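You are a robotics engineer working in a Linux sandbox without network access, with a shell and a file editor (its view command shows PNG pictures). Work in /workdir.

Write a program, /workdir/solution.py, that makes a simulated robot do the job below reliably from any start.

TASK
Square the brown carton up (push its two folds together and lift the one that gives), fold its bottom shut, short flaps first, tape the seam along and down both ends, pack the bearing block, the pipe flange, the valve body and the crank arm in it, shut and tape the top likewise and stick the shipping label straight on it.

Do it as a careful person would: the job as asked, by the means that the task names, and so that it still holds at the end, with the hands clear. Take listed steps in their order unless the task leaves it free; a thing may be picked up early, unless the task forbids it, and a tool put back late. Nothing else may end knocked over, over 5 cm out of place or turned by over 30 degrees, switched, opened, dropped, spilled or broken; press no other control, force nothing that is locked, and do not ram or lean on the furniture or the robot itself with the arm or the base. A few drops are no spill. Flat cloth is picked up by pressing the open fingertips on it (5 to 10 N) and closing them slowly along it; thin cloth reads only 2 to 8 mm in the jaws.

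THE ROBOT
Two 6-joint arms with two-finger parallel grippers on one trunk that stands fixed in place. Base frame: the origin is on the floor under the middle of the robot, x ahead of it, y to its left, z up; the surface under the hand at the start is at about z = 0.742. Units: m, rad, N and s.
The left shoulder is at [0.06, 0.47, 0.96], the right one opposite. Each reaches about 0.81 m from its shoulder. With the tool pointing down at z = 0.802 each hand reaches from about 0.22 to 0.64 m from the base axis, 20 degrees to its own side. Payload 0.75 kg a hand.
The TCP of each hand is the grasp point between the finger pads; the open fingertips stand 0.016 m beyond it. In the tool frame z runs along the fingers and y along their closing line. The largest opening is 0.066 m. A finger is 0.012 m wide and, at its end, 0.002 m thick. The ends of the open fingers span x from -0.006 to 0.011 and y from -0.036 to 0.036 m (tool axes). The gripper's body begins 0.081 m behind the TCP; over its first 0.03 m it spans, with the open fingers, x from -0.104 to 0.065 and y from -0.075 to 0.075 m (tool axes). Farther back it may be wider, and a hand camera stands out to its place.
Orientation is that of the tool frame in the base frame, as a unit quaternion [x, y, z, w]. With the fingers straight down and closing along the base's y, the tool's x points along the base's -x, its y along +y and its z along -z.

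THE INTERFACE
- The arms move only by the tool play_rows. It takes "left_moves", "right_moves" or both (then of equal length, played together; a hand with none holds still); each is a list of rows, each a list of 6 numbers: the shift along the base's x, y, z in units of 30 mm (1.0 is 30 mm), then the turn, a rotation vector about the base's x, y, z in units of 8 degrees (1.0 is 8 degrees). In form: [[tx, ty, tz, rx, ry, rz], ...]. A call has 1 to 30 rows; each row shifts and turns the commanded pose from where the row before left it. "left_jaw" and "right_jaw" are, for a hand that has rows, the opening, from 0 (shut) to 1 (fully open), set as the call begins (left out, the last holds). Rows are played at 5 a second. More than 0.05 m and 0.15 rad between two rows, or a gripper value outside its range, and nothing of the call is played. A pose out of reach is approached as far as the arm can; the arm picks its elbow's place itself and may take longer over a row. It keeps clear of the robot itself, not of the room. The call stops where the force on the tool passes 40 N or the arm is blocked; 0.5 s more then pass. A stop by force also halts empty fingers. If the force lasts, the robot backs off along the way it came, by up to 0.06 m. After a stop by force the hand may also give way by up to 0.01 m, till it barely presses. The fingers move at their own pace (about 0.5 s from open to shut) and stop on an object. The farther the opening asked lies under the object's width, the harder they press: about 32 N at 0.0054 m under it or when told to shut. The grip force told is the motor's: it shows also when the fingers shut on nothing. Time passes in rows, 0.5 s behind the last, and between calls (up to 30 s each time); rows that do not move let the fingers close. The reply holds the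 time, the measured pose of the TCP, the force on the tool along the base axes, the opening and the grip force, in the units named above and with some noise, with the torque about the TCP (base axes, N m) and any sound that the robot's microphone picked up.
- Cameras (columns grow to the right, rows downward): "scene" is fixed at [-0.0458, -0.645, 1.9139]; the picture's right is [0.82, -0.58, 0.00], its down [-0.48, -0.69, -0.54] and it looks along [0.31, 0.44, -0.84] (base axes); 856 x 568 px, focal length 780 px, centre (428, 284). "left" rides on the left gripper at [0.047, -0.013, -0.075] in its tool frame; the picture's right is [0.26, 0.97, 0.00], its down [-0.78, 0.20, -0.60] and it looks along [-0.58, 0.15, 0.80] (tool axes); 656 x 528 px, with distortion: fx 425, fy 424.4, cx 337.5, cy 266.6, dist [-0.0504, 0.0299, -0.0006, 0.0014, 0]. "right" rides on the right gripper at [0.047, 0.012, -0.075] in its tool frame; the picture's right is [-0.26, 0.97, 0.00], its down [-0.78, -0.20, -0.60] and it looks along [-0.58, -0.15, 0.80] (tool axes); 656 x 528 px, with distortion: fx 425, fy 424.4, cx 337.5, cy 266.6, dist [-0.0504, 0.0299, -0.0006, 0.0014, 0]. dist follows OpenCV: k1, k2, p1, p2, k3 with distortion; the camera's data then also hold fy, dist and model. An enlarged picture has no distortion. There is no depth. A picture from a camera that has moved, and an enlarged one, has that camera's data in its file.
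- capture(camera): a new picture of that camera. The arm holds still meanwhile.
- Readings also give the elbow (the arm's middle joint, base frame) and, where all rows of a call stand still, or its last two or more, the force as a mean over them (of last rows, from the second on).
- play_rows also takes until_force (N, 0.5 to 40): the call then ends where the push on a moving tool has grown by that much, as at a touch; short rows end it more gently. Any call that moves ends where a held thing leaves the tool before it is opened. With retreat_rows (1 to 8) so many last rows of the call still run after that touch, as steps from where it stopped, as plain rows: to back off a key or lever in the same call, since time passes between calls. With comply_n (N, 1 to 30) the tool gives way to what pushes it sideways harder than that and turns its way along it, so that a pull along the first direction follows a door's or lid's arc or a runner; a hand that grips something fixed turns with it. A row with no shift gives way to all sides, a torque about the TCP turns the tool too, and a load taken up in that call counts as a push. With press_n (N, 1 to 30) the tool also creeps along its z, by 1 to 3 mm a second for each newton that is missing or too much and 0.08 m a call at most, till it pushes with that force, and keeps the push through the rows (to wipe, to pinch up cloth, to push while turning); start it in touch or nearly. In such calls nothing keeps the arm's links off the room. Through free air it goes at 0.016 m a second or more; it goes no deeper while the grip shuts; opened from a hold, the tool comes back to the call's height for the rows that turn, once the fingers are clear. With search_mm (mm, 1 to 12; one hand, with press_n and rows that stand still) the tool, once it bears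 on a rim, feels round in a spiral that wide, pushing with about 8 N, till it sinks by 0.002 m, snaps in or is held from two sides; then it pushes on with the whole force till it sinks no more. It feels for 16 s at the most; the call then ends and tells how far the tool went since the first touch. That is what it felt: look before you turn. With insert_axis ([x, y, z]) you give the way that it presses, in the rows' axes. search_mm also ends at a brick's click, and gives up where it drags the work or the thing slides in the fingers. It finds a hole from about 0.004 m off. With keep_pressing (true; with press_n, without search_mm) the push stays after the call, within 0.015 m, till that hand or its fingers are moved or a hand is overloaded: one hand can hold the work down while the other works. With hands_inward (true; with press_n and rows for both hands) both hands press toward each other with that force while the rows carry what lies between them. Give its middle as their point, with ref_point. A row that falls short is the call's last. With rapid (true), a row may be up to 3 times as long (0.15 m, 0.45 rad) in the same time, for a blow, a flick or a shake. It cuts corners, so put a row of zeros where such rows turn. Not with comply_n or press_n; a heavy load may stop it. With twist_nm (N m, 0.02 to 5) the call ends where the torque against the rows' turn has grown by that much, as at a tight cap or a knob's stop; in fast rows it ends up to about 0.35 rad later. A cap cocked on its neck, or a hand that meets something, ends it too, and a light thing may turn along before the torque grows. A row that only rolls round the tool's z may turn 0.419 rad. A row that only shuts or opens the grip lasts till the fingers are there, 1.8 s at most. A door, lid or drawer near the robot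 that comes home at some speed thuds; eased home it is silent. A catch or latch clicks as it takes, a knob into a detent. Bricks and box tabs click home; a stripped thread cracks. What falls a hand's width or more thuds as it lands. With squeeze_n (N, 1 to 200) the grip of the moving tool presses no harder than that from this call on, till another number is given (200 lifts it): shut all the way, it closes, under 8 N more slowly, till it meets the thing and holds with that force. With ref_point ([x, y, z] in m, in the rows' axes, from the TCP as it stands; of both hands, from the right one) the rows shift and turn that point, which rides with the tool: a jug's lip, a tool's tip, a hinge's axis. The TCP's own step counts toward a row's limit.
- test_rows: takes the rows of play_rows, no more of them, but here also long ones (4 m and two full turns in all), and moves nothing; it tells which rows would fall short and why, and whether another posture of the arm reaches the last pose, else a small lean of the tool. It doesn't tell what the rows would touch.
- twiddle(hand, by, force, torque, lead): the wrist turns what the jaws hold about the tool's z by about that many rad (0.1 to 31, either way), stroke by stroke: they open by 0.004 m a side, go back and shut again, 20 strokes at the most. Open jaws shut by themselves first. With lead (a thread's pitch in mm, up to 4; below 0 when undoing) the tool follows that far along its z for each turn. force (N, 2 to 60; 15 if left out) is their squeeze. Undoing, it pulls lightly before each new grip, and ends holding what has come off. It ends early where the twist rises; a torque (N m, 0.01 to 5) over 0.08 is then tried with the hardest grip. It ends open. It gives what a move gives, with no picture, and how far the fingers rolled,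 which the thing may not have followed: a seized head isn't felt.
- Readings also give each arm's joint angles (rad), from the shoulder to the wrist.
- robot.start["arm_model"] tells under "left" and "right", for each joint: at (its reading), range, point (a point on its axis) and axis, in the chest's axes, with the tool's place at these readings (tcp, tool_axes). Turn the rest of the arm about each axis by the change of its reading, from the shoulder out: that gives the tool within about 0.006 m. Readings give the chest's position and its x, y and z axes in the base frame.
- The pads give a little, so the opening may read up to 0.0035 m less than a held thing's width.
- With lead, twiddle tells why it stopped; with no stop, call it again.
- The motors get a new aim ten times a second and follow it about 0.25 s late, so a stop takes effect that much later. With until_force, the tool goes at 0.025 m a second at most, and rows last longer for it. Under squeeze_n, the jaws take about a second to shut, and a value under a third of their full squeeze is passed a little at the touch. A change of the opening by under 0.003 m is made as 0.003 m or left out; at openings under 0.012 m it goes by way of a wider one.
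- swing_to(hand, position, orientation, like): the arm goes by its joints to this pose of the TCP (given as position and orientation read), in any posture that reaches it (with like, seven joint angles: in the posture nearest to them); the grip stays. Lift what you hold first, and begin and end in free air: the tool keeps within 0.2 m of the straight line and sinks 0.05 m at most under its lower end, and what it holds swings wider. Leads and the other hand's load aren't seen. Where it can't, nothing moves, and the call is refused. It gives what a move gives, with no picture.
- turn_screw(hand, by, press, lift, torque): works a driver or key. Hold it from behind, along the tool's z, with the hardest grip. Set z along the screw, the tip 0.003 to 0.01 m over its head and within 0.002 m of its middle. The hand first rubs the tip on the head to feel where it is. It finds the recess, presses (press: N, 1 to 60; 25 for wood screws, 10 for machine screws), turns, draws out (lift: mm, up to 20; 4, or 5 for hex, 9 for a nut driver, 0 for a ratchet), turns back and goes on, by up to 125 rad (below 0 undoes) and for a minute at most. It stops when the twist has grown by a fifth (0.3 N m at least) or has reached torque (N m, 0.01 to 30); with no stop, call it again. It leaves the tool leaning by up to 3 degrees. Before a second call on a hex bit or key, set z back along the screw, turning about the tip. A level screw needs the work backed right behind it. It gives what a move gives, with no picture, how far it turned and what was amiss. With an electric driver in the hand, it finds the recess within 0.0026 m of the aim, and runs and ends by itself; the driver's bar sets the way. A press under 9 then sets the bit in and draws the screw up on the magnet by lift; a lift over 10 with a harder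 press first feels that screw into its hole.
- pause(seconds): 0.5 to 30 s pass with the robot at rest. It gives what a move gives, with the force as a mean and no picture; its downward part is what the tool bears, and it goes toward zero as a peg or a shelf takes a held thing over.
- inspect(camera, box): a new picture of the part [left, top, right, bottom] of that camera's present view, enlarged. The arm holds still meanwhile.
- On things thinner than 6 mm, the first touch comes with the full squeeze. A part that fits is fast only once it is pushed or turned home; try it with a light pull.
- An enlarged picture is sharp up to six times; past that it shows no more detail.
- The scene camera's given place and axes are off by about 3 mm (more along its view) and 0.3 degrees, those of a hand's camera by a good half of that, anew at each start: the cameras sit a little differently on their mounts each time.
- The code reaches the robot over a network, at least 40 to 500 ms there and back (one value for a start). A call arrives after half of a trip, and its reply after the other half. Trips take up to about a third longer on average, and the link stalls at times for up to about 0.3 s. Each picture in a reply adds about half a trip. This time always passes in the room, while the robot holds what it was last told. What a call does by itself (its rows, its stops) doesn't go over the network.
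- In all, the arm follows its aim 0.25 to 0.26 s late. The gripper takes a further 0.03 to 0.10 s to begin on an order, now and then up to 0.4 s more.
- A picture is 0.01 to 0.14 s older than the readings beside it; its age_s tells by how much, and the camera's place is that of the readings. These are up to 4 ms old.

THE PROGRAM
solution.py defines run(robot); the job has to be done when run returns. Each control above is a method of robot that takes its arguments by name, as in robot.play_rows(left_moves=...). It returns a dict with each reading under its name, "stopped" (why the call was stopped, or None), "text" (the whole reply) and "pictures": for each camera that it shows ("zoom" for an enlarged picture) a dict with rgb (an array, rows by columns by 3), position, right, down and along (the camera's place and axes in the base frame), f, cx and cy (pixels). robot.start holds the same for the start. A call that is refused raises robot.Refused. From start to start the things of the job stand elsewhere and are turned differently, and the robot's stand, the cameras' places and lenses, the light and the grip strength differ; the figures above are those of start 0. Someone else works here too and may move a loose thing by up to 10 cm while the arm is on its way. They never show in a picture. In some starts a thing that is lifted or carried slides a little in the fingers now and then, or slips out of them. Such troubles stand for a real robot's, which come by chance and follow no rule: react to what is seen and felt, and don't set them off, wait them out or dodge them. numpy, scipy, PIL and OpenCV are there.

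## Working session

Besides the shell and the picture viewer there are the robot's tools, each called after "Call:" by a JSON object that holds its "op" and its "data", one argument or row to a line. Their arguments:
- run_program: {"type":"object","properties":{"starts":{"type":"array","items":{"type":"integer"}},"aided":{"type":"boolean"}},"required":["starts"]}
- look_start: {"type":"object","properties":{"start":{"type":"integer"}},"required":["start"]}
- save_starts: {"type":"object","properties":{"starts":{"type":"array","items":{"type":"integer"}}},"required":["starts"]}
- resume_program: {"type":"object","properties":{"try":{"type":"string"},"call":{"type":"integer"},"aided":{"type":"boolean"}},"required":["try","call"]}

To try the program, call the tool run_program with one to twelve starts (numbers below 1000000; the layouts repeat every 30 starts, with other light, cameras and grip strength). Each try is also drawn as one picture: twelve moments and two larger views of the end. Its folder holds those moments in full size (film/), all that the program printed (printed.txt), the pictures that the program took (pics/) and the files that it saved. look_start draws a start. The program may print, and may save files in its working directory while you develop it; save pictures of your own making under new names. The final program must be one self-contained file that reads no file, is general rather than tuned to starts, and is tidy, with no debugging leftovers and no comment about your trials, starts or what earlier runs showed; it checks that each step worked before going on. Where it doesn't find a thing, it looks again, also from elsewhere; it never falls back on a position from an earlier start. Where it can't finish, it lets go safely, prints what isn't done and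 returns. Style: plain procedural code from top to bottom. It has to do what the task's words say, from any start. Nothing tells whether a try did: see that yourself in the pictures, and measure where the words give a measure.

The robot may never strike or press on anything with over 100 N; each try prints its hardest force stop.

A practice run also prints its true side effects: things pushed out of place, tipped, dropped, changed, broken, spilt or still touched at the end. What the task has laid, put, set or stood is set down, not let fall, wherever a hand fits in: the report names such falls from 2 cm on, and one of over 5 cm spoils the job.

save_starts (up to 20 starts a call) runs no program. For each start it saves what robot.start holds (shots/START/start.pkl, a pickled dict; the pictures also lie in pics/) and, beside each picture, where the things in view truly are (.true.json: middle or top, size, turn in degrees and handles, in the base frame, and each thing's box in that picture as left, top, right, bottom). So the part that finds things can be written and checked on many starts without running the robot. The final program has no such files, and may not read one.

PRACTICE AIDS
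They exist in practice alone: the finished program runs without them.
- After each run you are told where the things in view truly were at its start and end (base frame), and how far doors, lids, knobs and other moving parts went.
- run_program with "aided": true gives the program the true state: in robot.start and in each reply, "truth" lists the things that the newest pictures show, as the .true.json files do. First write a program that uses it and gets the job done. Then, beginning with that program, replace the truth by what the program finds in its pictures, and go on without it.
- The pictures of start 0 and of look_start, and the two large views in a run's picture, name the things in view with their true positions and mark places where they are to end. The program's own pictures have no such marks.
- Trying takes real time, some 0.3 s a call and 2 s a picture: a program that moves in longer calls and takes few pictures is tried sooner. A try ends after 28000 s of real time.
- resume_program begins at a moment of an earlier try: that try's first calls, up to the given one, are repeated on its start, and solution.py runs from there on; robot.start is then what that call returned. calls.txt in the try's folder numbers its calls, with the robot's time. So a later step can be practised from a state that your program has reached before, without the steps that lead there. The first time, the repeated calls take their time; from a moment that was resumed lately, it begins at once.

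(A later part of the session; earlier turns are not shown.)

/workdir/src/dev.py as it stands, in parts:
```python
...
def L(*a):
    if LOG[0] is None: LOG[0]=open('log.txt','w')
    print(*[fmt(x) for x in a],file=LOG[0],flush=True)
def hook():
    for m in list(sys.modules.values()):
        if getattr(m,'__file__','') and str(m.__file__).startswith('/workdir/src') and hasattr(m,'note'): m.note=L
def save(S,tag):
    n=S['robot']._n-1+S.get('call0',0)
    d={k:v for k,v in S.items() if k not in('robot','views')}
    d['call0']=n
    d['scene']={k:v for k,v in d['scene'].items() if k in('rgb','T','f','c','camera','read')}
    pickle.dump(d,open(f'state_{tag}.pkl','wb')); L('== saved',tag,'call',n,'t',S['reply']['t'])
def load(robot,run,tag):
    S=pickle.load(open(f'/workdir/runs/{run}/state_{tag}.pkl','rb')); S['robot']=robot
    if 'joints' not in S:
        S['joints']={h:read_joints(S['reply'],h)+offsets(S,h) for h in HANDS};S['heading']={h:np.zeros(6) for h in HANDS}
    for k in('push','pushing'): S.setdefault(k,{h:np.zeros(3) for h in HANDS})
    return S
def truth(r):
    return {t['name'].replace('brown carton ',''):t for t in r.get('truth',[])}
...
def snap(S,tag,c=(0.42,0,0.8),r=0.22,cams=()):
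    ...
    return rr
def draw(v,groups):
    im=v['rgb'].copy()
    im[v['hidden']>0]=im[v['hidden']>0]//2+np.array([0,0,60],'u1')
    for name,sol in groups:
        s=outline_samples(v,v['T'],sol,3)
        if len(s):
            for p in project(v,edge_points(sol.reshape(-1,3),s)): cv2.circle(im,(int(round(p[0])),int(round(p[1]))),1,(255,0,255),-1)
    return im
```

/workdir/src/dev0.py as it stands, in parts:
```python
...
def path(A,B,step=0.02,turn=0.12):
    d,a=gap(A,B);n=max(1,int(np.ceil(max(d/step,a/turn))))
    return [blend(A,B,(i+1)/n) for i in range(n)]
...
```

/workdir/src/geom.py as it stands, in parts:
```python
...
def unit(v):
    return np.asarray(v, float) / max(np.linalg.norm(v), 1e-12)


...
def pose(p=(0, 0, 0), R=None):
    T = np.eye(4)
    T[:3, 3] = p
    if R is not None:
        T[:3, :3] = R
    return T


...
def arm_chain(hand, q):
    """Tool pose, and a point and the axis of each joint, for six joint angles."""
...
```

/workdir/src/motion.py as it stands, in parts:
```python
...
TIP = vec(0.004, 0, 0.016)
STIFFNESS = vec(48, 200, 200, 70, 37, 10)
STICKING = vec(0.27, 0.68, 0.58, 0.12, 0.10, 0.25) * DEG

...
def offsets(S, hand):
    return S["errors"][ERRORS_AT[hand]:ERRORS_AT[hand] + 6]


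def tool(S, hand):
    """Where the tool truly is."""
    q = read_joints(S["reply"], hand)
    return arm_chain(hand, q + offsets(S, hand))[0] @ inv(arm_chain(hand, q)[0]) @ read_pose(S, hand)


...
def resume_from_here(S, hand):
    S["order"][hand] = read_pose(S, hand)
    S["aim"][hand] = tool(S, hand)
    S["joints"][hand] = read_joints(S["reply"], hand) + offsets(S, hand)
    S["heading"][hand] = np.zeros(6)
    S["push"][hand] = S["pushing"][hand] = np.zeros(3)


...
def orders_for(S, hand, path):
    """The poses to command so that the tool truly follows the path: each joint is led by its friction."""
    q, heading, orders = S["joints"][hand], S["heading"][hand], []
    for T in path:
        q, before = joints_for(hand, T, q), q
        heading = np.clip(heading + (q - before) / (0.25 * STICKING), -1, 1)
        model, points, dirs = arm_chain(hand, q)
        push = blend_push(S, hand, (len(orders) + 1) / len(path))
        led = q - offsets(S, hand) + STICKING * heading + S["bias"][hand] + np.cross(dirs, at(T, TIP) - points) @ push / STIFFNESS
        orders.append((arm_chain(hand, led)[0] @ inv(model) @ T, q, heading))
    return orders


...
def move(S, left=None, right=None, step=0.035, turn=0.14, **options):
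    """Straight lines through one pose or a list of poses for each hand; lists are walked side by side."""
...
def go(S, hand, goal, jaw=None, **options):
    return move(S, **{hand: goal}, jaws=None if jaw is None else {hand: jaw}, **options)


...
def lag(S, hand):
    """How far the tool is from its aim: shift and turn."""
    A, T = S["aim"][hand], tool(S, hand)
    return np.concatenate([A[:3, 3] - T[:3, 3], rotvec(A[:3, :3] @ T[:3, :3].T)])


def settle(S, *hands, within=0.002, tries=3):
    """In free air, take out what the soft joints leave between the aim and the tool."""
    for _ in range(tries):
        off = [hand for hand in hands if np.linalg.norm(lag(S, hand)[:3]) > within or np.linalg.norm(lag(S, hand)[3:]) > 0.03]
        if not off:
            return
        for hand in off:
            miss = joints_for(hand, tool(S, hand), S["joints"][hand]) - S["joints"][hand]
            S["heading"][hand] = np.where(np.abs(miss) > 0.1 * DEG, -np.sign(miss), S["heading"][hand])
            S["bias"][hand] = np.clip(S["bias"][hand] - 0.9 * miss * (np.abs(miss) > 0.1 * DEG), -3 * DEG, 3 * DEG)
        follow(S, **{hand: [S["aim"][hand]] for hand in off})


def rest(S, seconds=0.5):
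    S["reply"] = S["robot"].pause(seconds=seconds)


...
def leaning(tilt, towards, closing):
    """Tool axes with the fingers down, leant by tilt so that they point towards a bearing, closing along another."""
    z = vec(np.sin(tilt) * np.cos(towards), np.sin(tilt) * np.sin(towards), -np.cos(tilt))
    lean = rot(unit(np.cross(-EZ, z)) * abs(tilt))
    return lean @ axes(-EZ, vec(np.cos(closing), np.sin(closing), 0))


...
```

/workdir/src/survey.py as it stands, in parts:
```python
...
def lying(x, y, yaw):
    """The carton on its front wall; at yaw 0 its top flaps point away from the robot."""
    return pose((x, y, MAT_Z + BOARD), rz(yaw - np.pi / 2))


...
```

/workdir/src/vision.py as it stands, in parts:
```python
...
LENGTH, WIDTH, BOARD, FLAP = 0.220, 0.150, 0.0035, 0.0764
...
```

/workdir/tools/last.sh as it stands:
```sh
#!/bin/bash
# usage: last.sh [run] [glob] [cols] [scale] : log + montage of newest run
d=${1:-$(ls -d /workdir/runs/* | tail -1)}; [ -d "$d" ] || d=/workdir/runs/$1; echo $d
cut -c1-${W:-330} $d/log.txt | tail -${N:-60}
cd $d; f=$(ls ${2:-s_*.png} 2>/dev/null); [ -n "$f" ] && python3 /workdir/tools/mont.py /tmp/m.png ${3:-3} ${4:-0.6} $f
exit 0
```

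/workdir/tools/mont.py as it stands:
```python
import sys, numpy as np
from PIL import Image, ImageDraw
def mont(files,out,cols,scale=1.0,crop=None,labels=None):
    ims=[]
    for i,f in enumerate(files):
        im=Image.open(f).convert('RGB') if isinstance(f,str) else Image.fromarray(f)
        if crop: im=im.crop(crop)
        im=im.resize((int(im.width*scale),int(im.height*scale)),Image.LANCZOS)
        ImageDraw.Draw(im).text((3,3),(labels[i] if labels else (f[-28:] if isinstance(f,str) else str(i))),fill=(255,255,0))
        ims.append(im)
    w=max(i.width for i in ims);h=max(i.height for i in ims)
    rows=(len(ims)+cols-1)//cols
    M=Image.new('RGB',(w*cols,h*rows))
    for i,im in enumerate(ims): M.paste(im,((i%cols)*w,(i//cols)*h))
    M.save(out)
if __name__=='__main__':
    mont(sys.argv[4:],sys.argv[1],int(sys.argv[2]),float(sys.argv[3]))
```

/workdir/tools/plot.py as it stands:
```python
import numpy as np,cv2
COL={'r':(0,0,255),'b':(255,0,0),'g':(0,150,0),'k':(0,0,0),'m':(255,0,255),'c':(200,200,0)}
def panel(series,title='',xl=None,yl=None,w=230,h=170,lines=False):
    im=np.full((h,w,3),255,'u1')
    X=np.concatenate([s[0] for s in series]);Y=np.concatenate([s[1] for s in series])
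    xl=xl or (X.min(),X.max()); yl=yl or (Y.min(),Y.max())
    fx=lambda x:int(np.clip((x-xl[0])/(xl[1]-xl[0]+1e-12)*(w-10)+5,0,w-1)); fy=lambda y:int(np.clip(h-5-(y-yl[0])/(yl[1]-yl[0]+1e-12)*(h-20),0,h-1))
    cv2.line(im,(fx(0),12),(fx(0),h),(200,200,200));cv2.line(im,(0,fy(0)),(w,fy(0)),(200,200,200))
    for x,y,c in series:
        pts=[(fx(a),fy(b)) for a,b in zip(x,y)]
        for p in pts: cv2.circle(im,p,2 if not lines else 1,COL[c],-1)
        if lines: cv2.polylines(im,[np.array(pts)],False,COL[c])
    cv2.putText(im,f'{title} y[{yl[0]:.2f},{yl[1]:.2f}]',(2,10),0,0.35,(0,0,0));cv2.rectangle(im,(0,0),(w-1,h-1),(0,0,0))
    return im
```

Call:
{"op": "resume_program", "data": {
  "try": "008_start8",
  "call": 41
}}

```text
start 8: the program ran to its end; ended at 114 s after 72 calls; force stops 0; side effects: none; picture: runs/020_start8/film.png
truly, at the start (base frame, m): brown carton middle [0.447, 0.015, 0.744], turned -75.0 degrees; bearing block middle [0.4, 0.297, 0.754], turned 110.0 degrees; brown carton inside top [0.404, 0.003, 0.82], turned -75.0 degrees; pipe flange middle [0.323, -0.298, 0.757], turned 79.0 degrees; valve body middle [0.474, 0.313, 0.757], turned -98.0 degrees; crank arm middle [0.445, -0.506, 0.752], turned -4.0 degrees; shipping label middle [0.586, 0.265, 0.815], turned -107.0 degrees; brown carton back bottom flap middle [0.4, -0.153, 0.753], turned to 0.0 degrees (shut 90.0, open 0.0); brown carton front bottom flap middle [0.361, -0.008, 0.744], turned to 0.0 degrees (shut 90.0, open 0.0); brown carton left wall middle [0.438, 0.049, 0.75], turned to 2.0 degrees (shut 90.0, open 0.0); brown carton left bottom flap middle [0.356, 0.027, 0.75], turned to 0.0 degrees (shut 90.0, open 0.0); brown carton back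 wall middle [0.485, -0.13, 0.753], turned to 178.0 degrees (shut 90.0, open 0.0); brown carton left top flap middle [0.52, 0.07, 0.75], turned to 0.0 degrees (shut 90.0, open 0.0); label feeder middle [0.611, 0.258, 0.777], turned -107.0 degrees; brown carton front top flap middle [0.533, 0.037, 0.744], turned to 0.0 degrees (shut 90.0, open 0.0); brown carton back top flap middle [0.571, -0.107, 0.753], turned to 0.0 degrees (shut 90.0, open 0.0)
truly, at the end (base frame, m): brown carton middle [0.447, 0.015, 0.744], turned -75.0 degrees; bearing block middle [0.4, 0.297, 0.754], turned 110.0 degrees; brown carton inside top [0.404, 0.003, 0.82], turned -75.0 degrees; pipe flange middle [0.323, -0.298, 0.757], turned 79.0 degrees; valve body middle [0.474, 0.313, 0.757], turned -98.0 degrees; crank arm middle [0.445, -0.506, 0.752], turned -4.0 degrees; shipping label middle [0.586, 0.265, 0.815], turned -107.0 degrees; brown carton back bottom flap middle [0.4, -0.153, 0.753], turned to 0.0 degrees (shut 90.0, open 0.0); brown carton back wall middle [0.485, -0.13, 0.753], turned to 178.0 degrees (shut 90.0, open 0.0); brown carton left bottom flap middle [0.356, 0.027, 0.75], turned to 0.0 degrees (shut 90.0, open 0.0); brown carton front bottom flap middle [0.361, -0.008, 0.744], turned to 0.0 degrees (shut 90.0, open 0.0); brown carton left wall middle [0.438, 0.049, 0.75], turned to 2.0 degrees (shut 90.0, open 0.0); brown carton left top flap middle [0.52, 0.07, 0.75], turned to 0.0 degrees (shut 90.0, open 0.0); brown carton back top flap middle [0.571, -0.107, 0.753], turned to 0.0 degrees (shut 90.0, open 0.0); label feeder middle [0.611, 0.258, 0.777], turned -107.0 degrees; red tape gun middle [0.541, -0.382, 0.769], turned 8.0 degrees
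truly, parts that move: brown carton back bottom flap turns from 90 (shut) to 0 (open) degrees: 0 at the start, 0 to 0 on the way, 0 at the end; brown carton front bottom flap turns from 90 (shut) to 0 (open) degrees: 0 at the start, 0 to 0 on the way, 0 at the end; brown carton left wall turns from 90 (shut) to 0 (open) degrees: 2 at the start, 2 to 2 on the way, 2 at the end; brown carton left bottom flap turns from 90 (shut) to 0 (open) degrees: 0 at the start, 0 to 0 on the way, 0 at the end; brown carton back wall turns from 90 (shut) to 0 (open) degrees: 178 at the start, 178 to 178 on the way, 178 at the end; brown carton left top flap turns from 90 (shut) to 0 (open) degrees: 0 at the start, 0 to 0 on the way, 0 at the end; brown carton front top flap turns from 90 (shut) to 0 (open) degrees: 0 at the start, 0 to 0 on the way, 0 at the end; brown carton back top flap turns from 90 (shut) to 0 (open) degrees: 0 at the start, 0 to 0 on the way, 0 at the end
```

```bash
cd /workdir/tools && python3 - <<'EOF'
import pickle,glob
from plot import *
d=pickle.load(open(sorted(glob.glob('/workdir/runs/*/ident.pkl'))[-1],'rb'));n=len(d)//2
rows=[]
for part in(d[:n],d[n:]):
  a=np.array([x[0] for x in part])
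  for h in(1,2):
    q=np.array([x[h] for x in part])
    rows.append(np.hstack([panel([(a,a-q[:,j],'b')],f'h{h} j{j}',(-2,2),(-2,2),lines=True,w=200,h=150) for j in range(6)]))
    print([ (round((a-q[:,j])[18:21].mean(),2),round((a-q[:,j])[30:33].mean(),2)) for j in range(6)])
cv2.imwrite('/tmp/m.png',np.vstack(rows))
EOF
```

```text
[(np.float64(-0.44), np.float64(0.2)), (np.float64(-0.78), np.float64(0.69)), (np.float64(0.49), np.float64(1.22)), (np.float64(-0.22), np.float64(0.1)), (np.float64(0.29), np.float64(0.41)), (np.float64(-0.32), np.float64(0.27))]
[(np.float64(-0.13), np.float64(0.31)), (np.float64(-0.59), np.float64(0.97)), (np.float64(0.72), np.float64(1.63)), (np.float64(-0.84), np.float64(-0.42)), (np.float64(0.44), np.float64(0.49)), (np.float64(0.07), np.float64(0.43))]
[(np.float64(-0.35), np.float64(0.25)), (np.float64(0.39), np.float64(1.23)), (np.float64(-0.56), np.float64(0.58)), (np.float64(-0.42), np.float64(-0.03)), (np.float64(-0.99), np.float64(-0.56)), (np.float64(0.04), np.float64(0.29))]
[(np.float64(-0.22), np.float64(0.28)), (np.float64(-0.63), np.float64(0.8)), (np.float64(-0.58), np.float64(0.63)), (np.float64(-0.43), np.float64(-0.12)), (np.float64(-0.14), np.float64(0.01)), (np.float64(-0.31), np.float64(0.18))]
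```

View /tmp/m.png

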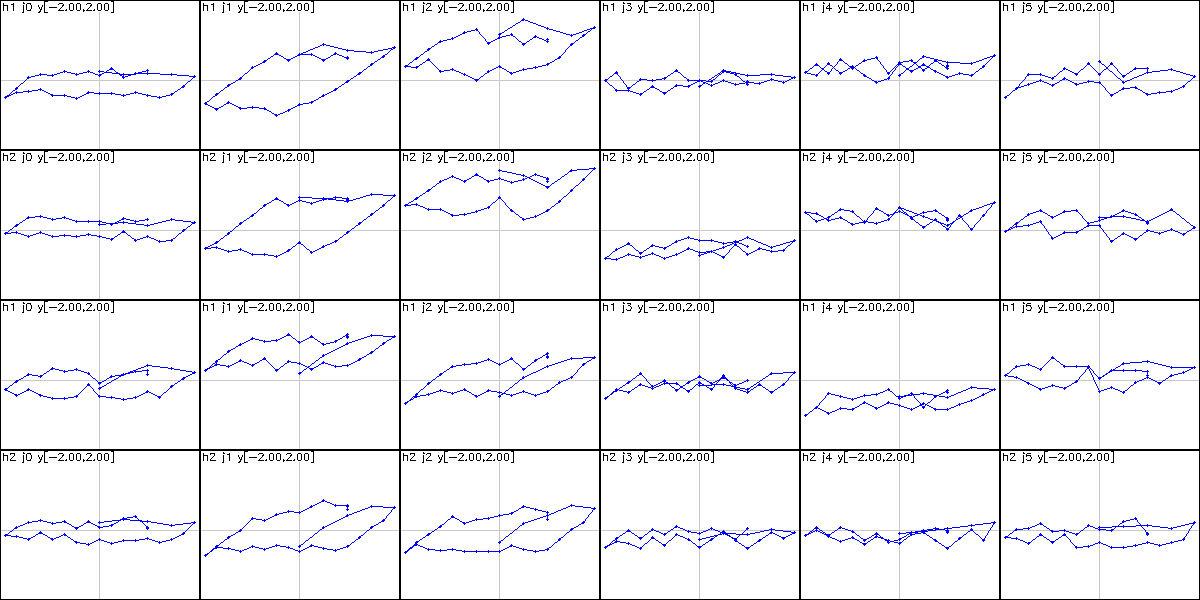

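```bash
cd /workdir && python3 - <<'EOF'
import json,glob,numpy as np,cv2
lay={}
for s in range(30):
    d={}
    for f in glob.glob(f'shots/{s}/*.true.json')+glob.glob(f'shots/{s}/pics/*.true.json'):
        j=json.load(open(f)); j=j if isinstance(j,list) else j.get('things',j)
        for t in j: d[t['name']]=t
    lay[s]=d
print(list(lay[2].keys())[:30]); print(lay[2]['label feeder'])
import pickle; pickle.dump(lay,open('tools/layouts.pkl','wb'))
def tile(d,s):
    k=300;im=np.full((200,330,3),255,'u1')
    P=lambda x,y:(int((0.55-y)*k),int((0.8-x)*k))
    def rect(t,size,col):
        c=np.array(t['centre'][:2]);a=np.radians(t['yaw']);u=np.array([np.cos(a),np.sin(a)]);v=np.array([-u[1],u[0]])
        pts=[P(*(c+u*i+v*j)) for i,j in((size[0],size[2]),(size[1],size[2]),(size[1],size[3]),(size[0],size[3]))]
        cv2.polylines(im,[np.array(pts)],True,col)
    for n,sz,col in(('brown carton',(-.11,.26,-.127,.127),(0,100,200)),('label feeder',(-.06,.06,-.06,.06),(0,0,0)),('shipping label',(-.038,.038,-.057,.057),(200,0,0)),('red tape gun',(-.153,.153,-.063,.063),(0,0,255)),('bearing block',(-.042,.042,-.02,.02),(0,150,0)),('valve body',(-.036,.036,-.018,.018),(0,150,0)),('pipe flange',(-.038,.038,-.022,.022),(0,150,0)),('crank arm',(-.045,.045,-.015,.015),(0,150,0)),('leaflet',(-.16,.16,-.09,.09),(150,0,150))):
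        if n in d: rect(d[n],sz,col)
    cv2.line(im,P(.17,.55),P(.17,-.55),(150,150,150));cv2.line(im,P(.17,0),P(.8,0),(220,220,220));cv2.putText(im,str(s),(3,14),0,0.5,(0,0,0));cv2.rectangle(im,(0,0),(329,199),(0,0,0))
    return im
cv2.imwrite('/tmp/m.png',np.vstack([np.hstack([tile(lay[r*5+c],r*5+c) for c in range(5)]) for r in range(6)]))
EOF
```

```text
['brown carton', 'bearing block', 'brown carton inside', 'pipe flange', 'valve body', 'crank arm', 'shipping label', 'label feeder', 'brown carton left bottom flap', 'brown carton left wall', 'brown carton front bottom flap', 'brown carton back bottom flap', 'brown carton left top flap', 'brown carton front top flap', 'brown carton back wall', 'brown carton back top flap']
{'name': 'label feeder', 'centre': [0.476, 0.26, 0.777], 'size': [0.12, 0.118, 0.075], 'yaw': -90.0, 'tilt': 0, 'foot_top_z': [0.74, 0.815], 'box': [282, 111, 471, 293]}
```

View /tmp/m.png

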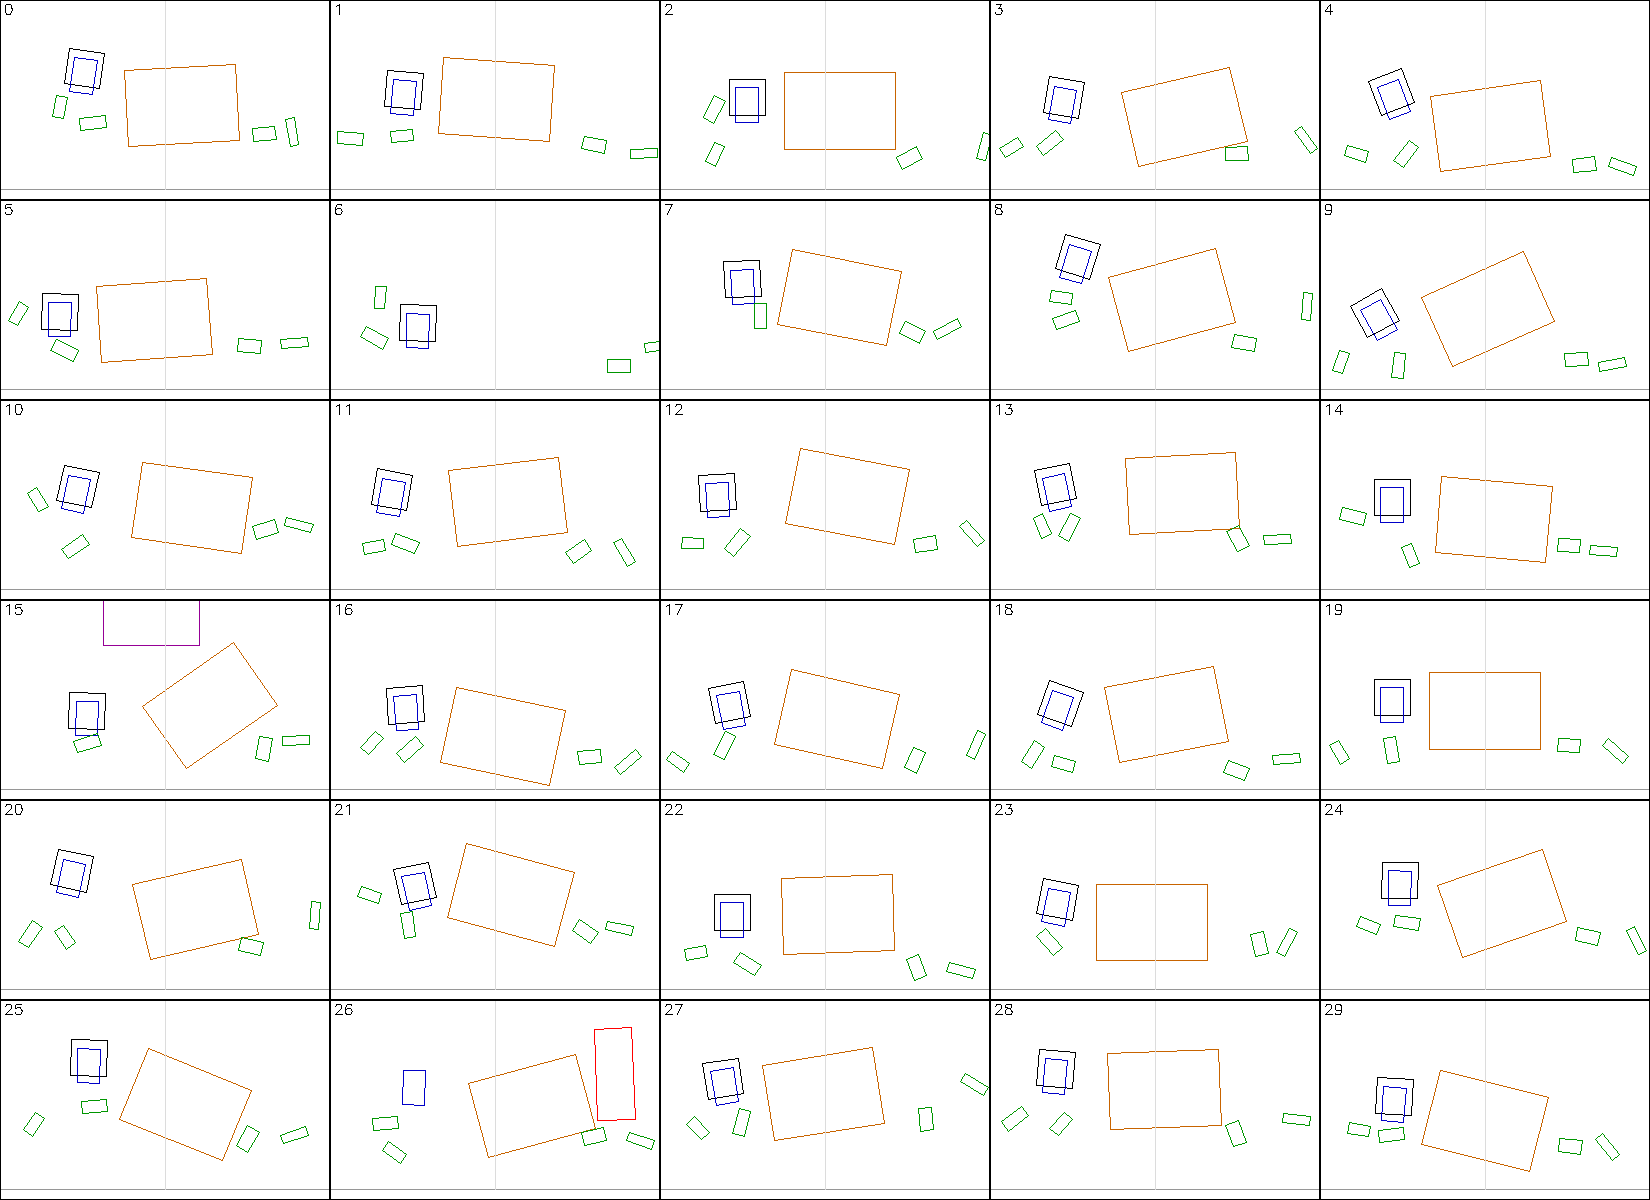

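```bash
cd /workdir && python3 - <<'EOF'
s=open('src/motion.py').read()
s=s.replace("STICKING = vec(0.27, 0.68, 0.58, 0.12, 0.10, 0.25) * DEG","STICKING = vec(0.25, 0.70, 0.42, 0.15, 0.05, 0.22) * DEG")
s=s.replace('''        led = q - offsets(S, hand) + STICKING * heading + S["bias"][hand] + np.cross(dirs, at(T, TIP) - points) @ push / STIFFNESS
        orders.append((arm_chain(hand, led)[0] @ inv(model) @ T, q, heading))
''','''        load = np.clip(np.hypot(*(points[3] - points[0])[:2]) / 0.45, 0.55, 1.05)
        led = q - offsets(S, hand) + STICKING * vec(1, load, 1, 1, 1, 1) * heading
        order = arm_chain(hand, led + np.cross(dirs, at(T, TIP) - points) @ push / STIFFNESS)[0] @ inv(model) @ T
        orders.append((pose(order[:3, 3] + bias[:3], rot(bias[3:]) @ order[:3, :3]), q, heading))
''')
s=s.replace('''q, heading, orders = S["joints"][hand], S["heading"][hand], []''','''q, heading, bias, orders = S["joints"][hand], S["heading"][hand], S["bias"][hand], []''')
s=s.replace('''            S["heading"][hand] = np.where(np.abs(miss) > 0.1 * DEG, -np.sign(miss), S["heading"][hand])
            S["bias"][hand] = np.clip(S["bias"][hand] - 0.9 * miss * (np.abs(miss) > 0.1 * DEG), -3 * DEG, 3 * DEG)
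''','''            S["heading"][hand] = np.clip(S["heading"][hand] - miss / (0.25 * STICKING) * (np.abs(miss) > 0.12 * DEG), -1, 1)
            limit = np.repeat([0.02, 0.08], 3)
            S["bias"][hand] = np.clip(S["bias"][hand] + 0.8 * lag(S, hand), -limit, limit)
''')
s=s.replace('''    S["heading"][hand] = np.zeros(6)
    S["push"]''','''    S["heading"][hand], S["bias"][hand] = np.zeros(6), np.zeros(6)
    S["push"]''')
open('src/motion.py','w').write(s)
s=open('src/dev.py').read()
s=s.replace("def draw(","def fold(S,tag='',cams=()):\n    t=truth(snap(S,tag,cams=cams))\n    return t['left wall']['now'] if 'left wall' in t else t['right wall']['now'] if 'right wall' in t else 180-t['back wall']['now']\ndef draw(")
open('src/dev.py','w').write(s)
EOF
cat > solution.py <<'EOF'
import sys; sys.path.insert(0,'/workdir/src')
from survey import *
from dev import *
hook()
def run(robot):
    S=load(robot,'008_start8','cal')
    x=S['flat'];C=lying(*x)@pose((0,0,-BOARD));yaw=x[2];U=C[:3,0]
    RR=leaning(20*DEG,yaw+np.pi/2,yaw+np.pi/2)
    EL=vec(0.004,0.033,0.016);ER=vec(0.004,-0.033,0.016)
    def PL(u,z,spin=0):
        RL=rz(spin*DEG)@leaning(18*DEG,yaw-np.pi/2,yaw+np.pi/2)
        return pose(at(C,(u-0.005*np.sin(spin*DEG),0,z))-RL@EL,RL)
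    def PR(u,z): return pose(at(C,(u,0,z))-RR@ER,RR)
    def right(): return at(inv(C),at(tool(S,'right'),ER))
    def left(): return at(inv(C),at(tool(S,'left'),EL))
    def sh(tag):
        r=S['reply'];L(tag,'R',(right()*1000).round(1),(r['right_contact_force']@C[:3,:3]).round(0),'L',(left()*1000).round(1),(r['left_contact_force']@C[:3,:3]).round(0))
    move(S,PL(-0.116,0.08),PR(0.272,0.08),jaws={'left':0.066,'right':0.066})
    move(S,PL(-0.116,0.015),PR(0.272,0.012));settle(S,'left','right');sh('hover')
    S['push']['left']=-16*EZ;S['push']['right']=-3*EZ
    move(S,PL(-0.116,0.0),PR(0.272,0.0),step=0.004);sh('down')
    z0=right()[2];S['push']['right']=0*EZ
    u=left()[0]+0.369
    for want in (0.0078,0.009,0.0068):
        zz=z0+want
        for k in range(4):
            S['push']['right']=0*U;go(S,'right',PR(u+0.012,zz),step=0.006)
            S['push']['right']=-2*U;go(S,'right',PR(u,zz),step=0.004);sh('touch')
            e=right()[2]-z0-want
            if abs(e)<0.0008: break
            zz-=e
        B=vec(right()[0]-0.15,0,zz-0.0052)
        def arc(phi,F):
            r=vec(np.cos(phi*DEG),0,np.sin(phi*DEG));d=unit(r*0.15+vec(0.22,0,0))
            S['push']['right']=-F*C[:3,:3]@(unit(r+d) if F>0 else -unit(vec(0.7,0,1)) if phi<80 else -unit(vec(0.3,0,1)))
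            p=B+0.15*r; return PR(p[0],p[2])
        S['push']['right']=-11*U;go(S,'right',[S['aim']['right']]*3);sh('push')
        go(S,'right',arc(9,11),step=0.004);sh(9)
        if fold(S,'9')>4: break
        go(S,'right',arc(2,11),step=0.004)
    else: return
    save(S,'9')
    go(S,'left',[PL(-0.116,0,s) for s in (30,60,95)],turn=0.1);sh('spun');fold(S,'spun')
    last=9
    for phi,F in((20,11),(30,9),(42,7),(54,6)):
        go(S,'right',[arc(p,F) for p in np.linspace(last,phi,4)[1:]],step=0.005);last=phi;sh(phi)
        if fold(S,'p%d'%phi)<phi-12: return
    S['B']=B;save(S,'54')
    go(S,'right',[arc(p,1) for p in np.linspace(last,35,4)[1:]],step=0.005);fold(S,'back')
    S['push']['right']=0*U;go(S,'right',PR(0.27,0.11),step=0.005);fold(S,'free');rest(S,10);fold(S,'free')
    save(S,'free')
EOF
```

```text
(no output)
```

Call:
{"op": "resume_program", "data": {
  "try": "008_start8",
  "call": 41,
  "aided": true
}}

```text
start 8: the program ran to its end; ended at 99 s after 31 calls; force stops 1, the hardest at 40 N; side effects: ct box left is still touched; picture: runs/021_start8/film.png
truly, at the start (base frame, m): brown carton middle [0.447, 0.015, 0.744], turned -75.0 degrees; bearing block middle [0.4, 0.297, 0.754], turned 110.0 degrees; brown carton inside top [0.404, 0.003, 0.82], turned -75.0 degrees; pipe flange middle [0.323, -0.298, 0.757], turned 79.0 degrees; valve body middle [0.474, 0.313, 0.757], turned -98.0 degrees; crank arm middle [0.445, -0.506, 0.752], turned -4.0 degrees; shipping label middle [0.586, 0.265, 0.815], turned -107.0 degrees; brown carton back bottom flap middle [0.4, -0.153, 0.753], turned to 0.0 degrees (shut 90.0, open 0.0); brown carton front bottom flap middle [0.361, -0.008, 0.744], turned to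 0.0 degrees (shut 90.0, open 0.0); brown carton left wall middle [0.438, 0.049, 0.75], turned to 2.0 degrees (shut 90.0, open 0.0); brown carton left bottom flap middle [0.356, 0.027, 0.75], turned to 0.0 degrees (shut 90.0, open 0.0); brown carton back wall middle [0.485, -0.13, 0.753], turned to 178.0 degrees (shut 90.0, open 0.0); brown carton left top flap middle [0.52, 0.07, 0.75], turned to 0.0 degrees (shut 90.0, open 0.0); label feeder middle [0.611, 0.258, 0.777], turned -107.0 degrees; brown carton front top flap middle [0.533, 0.037, 0.744], turned to 0.0 degrees (shut 90.0, open 0.0); brown carton back top flap middle [0.571, -0.107, 0.753], turned to 0.0 degrees (shut 90.0, open 0.0)
truly, at the end (base frame, m): brown carton middle [0.444, 0.032, 0.744], turned -76.0 degrees; bearing block middle [0.4, 0.297, 0.754], turned 110.0 degrees; brown carton inside top [0.4, 0.021, 0.82], turned -76.0 degrees; pipe flange middle [0.323, -0.298, 0.757], turned 79.0 degrees; valve body middle [0.474, 0.313, 0.757], turned -98.0 degrees; crank arm middle [0.445, -0.506, 0.752], turned -4.0 degrees; shipping label middle [0.586, 0.265, 0.815], turned -107.0 degrees; brown carton left wall middle [0.434, 0.069, 0.767], turned to 15.2 degrees (shut 90.0, open 0.0); brown carton left top flap middle [0.517, 0.089, 0.767], turned to 0.9 degrees (shut 90.0, open 0.0); brown carton left bottom flap middle [0.352, 0.049, 0.767], turned to 0.0 degrees (shut 90.0, open 0.0); brown carton front top flap middle [0.53, 0.053, 0.744], turned to 0.0 degrees (shut 90.0, open 0.0); brown carton right wall middle [0.488, -0.146, 0.763], turned to 15.2 degrees (shut 90.0, open 0.0); brown carton back wall middle [0.478, -0.108, 0.787], turned to 164.8 degrees (shut 90.0, open 0.0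); brown carton right top flap middle [0.57, -0.125, 0.763], turned to -0.0 degrees (shut 90.0, open 0.0); brown carton front bottom flap middle [0.357, 0.011, 0.744], turned to 0.0 degrees (shut 90.0, open 0.0); brown carton right bottom flap middle [0.405, -0.166, 0.763], turned to -0.0 degrees (shut 90.0, open 0.0)
truly, parts that move: brown carton back bottom flap turns from 90 (shut) to 0 (open) degrees: 0 at the start, 0 to 0 on the way, 0 at the end; brown carton front bottom flap turns from 90 (shut) to 0 (open) degrees: 0 at the start, 0 to 0 on the way, 0 at the end; brown carton left wall turns from 90 (shut) to 0 (open) degrees: 2 at the start, 2 to 49.3 on the way, 15.2 at the end; brown carton left bottom flap turns from 90 (shut) to 0 (open) degrees: 0 at the start, 0 to 0 on the way, 0 at the end; brown carton back wall turns from 90 (shut) to 0 (open) degrees: 178 at the start, 130.7 to 178 on the way, 164.8 at the end; brown carton left top flap turns from 90 (shut) to 0 (open) degrees: 0 at the start, 0 to 2.7 on the way, 0.9 at the end; brown carton front top flap turns from 90 (shut) to 0 (open) degrees: 0 at the start, 0 to 0.1 on the way, 0 at the end; brown carton back top flap turns from 90 (shut) to 0 (open) degrees: 0 at the start, 0 to 0 on the way, 0 at the end
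```

```bash
cd /workdir && W=120 tools/last.sh "" "s_*.png" 4 0.4
```

```text
/workdir/runs/021_start8
hover R [272.3, 2.7, 13.8] [-0.0, 2.0, -5.0] L [-115.4, 0.3, 14.3] [-7.0, -6.0, 3.0]
down R [272.9, 4.6, 2.1] [0.0, 3.0, 5.0] L [-119.7, -2.6, -0.3] [-3.0, -4.0, 25.0]
touch R [247.5, 3.3, 14.6] [6.0, -12.0, 4.0] L [-119.8, -2.7, -0.3] [-5.0, -3.0, 25.0]
touch R [249.3, 1.8, 6.9] [5.0, -12.0, 3.0] L [-119.8, -2.6, -0.3] [-4.0, -4.0, 27.0]
touch R [249.2, 2.3, 10.5] [6.0, -12.0, 1.0] L [-119.8, -2.6, -0.3] [-4.0, -5.0, 27.0]
push R [248.6, 2.2, 10.5] [18.0, -11.0, 3.0] L [-120.0, -2.5, -0.3] [-4.0, -4.0, 26.0]
9 R [247.5, 0.4, 23.5] [18.0, -1.0, -4.0] L [-120.1, -2.6, -0.3] [-4.0, -3.0, 26.0]
9 carton [0.444, 0.025, 0.744] -75.0 0 kw=172.9 lw=7.1
== saved 9 call 56 t 68.2
stopped stopped in row 18 (left hand): the force on the tool passed its limit at 40 N (the readings are from after the s
spun R [241.8, 1.1, 25.9] [1.0, 1.0, -0.0] L [-132.2, -4.4, 0.3] [5.0, 2.0, 2.0]
spun carton [0.444, 0.031, 0.746] -75.0 1 kw=175 lw=5
20 R [235.6, -4.4, 48.1] [15.0, -1.0, -3.0] L [-133.0, -3.6, 0.5] [1.0, -1.0, 3.0]
p20 carton [0.443, 0.031, 0.744] -76.0 0 kw=163.3 lw=16.7
30 R [226.2, -2.2, 72.7] [13.0, -1.0, -2.0] L [-133.6, -3.5, 0.3] [1.0, 0.0, 4.0]
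p30 carton [0.443, 0.031, 0.744] -76.0 0 kw=153.2 lw=26.8
42 R [208.4, 0.3, 99.8] [9.0, -3.0, -1.0] L [-133.9, -3.4, 0.3] [0.0, -1.0, 3.0]
p42 carton [0.444, 0.031, 0.744] -76.0 0 kw=140.8 lw=39.2
54 R [188.1, -0.4, 118.8] [8.0, -4.0, -1.0] L [-136.5, 0.6, 0.4] [0.0, 1.0, 3.0]
p54 carton [0.444, 0.033, 0.744] -76.0 0 kw=130.7 ltf=2.7 lw=49.3
== saved 54 call 66 t 81.8
back carton [0.444, 0.033, 0.744] -76.0 0 kw=149.1 ltf=1.6 lw=31
free carton [0.444, 0.032, 0.744] -76.0 0 kw=164.8 lw=15.2
free carton [0.444, 0.032, 0.744] -76.0 0 kw=164.8 lw=15.2
== saved free call 72 t 98.8
```

```bash
cd /workdir; ls; cat solution.py
```

```text
pics
runs
shots
solution.py
src
start0
tools
import sys; sys.path.insert(0,'/workdir/src')
from survey import *
from dev import *
hook()
def run(robot):
    S=load(robot,'008_start8','cal')
    x=S['flat'];C=lying(*x)@pose((0,0,-BOARD));yaw=x[2];U=C[:3,0]
    RR=leaning(20*DEG,yaw+np.pi/2,yaw+np.pi/2)
    EL=vec(0.004,0.033,0.016);ER=vec(0.004,-0.033,0.016)
    def PL(u,z,spin=0):
        RL=rz(spin*DEG)@leaning(18*DEG,yaw-np.pi/2,yaw+np.pi/2)
        return pose(at(C,(u-0.005*np.sin(spin*DEG),0,z))-RL@EL,RL)
    def PR(u,z): return pose(at(C,(u,0,z))-RR@ER,RR)
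    def right(): return at(inv(C),at(tool(S,'right'),ER))
    def left(): return at(inv(C),at(tool(S,'left'),EL))
    def sh(tag):
        r=S['reply'];L(tag,'R',(right()*1000).round(1),(r['right_contact_force']@C[:3,:3]).round(0),'L',(left()*1000).round(1),(r['left_contact_force']@C[:3,:3]).round(0))
    move(S,PL(-0.116,0.08),PR(0.272,0.08),jaws={'left':0.066,'right':0.066})
    move(S,PL(-0.116,0.015),PR(0.272,0.012));settle(S,'left','right');sh('hover')
    S['push']['left']=-16*EZ;S['push']['right']=-3*EZ
    move(S,PL(-0.116,0.0),PR(0.272,0.0),step=0.004);sh('down')
    z0=right()[2];S['push']['right']=0*EZ
    u=left()[0]+0.369
    for want in (0.0078,0.009,0.0068):
        zz=z0+want
        for k in range(4):
            S['push']['right']=0*U;go(S,'right',PR(u+0.012,zz),step=0.006)
            S['push']['right']=-2*U;go(S,'right',PR(u,zz),step=0.004);sh('touch')
            e=right()[2]-z0-want
            if abs(e)<0.0008: break
            zz-=e
        B=vec(right()[0]-0.15,0,zz-0.0052)
        def arc(phi,F):
            r=vec(np.cos(phi*DEG),0,np.sin(phi*DEG));d=unit(r*0.15+vec(0.22,0,0))
            S['push']['right']=-F*C[:3,:3]@(unit(r+d) if F>0 else -unit(vec(0.7,0,1)) if phi<80 else -unit(vec(0.3,0,1)))
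            p=B+0.15*r; return PR(p[0],p[2])
        S['push']['right']=-11*U;go(S,'right',[S['aim']['right']]*3);sh('push')
        go(S,'right',arc(9,11),step=0.004);sh(9)
        if fold(S,'9')>4: break
        go(S,'right',arc(2,11),step=0.004)
    else: return
    save(S,'9')
    go(S,'left',[PL(-0.116,0,s) for s in (30,60,95)],turn=0.1);sh('spun');fold(S,'spun')
    last=9
    for phi,F in((20,11),(30,9),(42,7),(54,6)):
        go(S,'right',[arc(p,F) for p in np.linspace(last,phi,4)[1:]],step=0.005);last=phi;sh(phi)
        if fold(S,'p%d'%phi)<phi-12: return
    S['B']=B;save(S,'54')
    go(S,'right',[arc(p,1) for p in np.linspace(last,35,4)[1:]],step=0.005);fold(S,'back')
    S['push']['right']=0*U;go(S,'right',PR(0.27,0.11),step=0.005);fold(S,'free');rest(S,10);fold(S,'free')
    save(S,'free')
```

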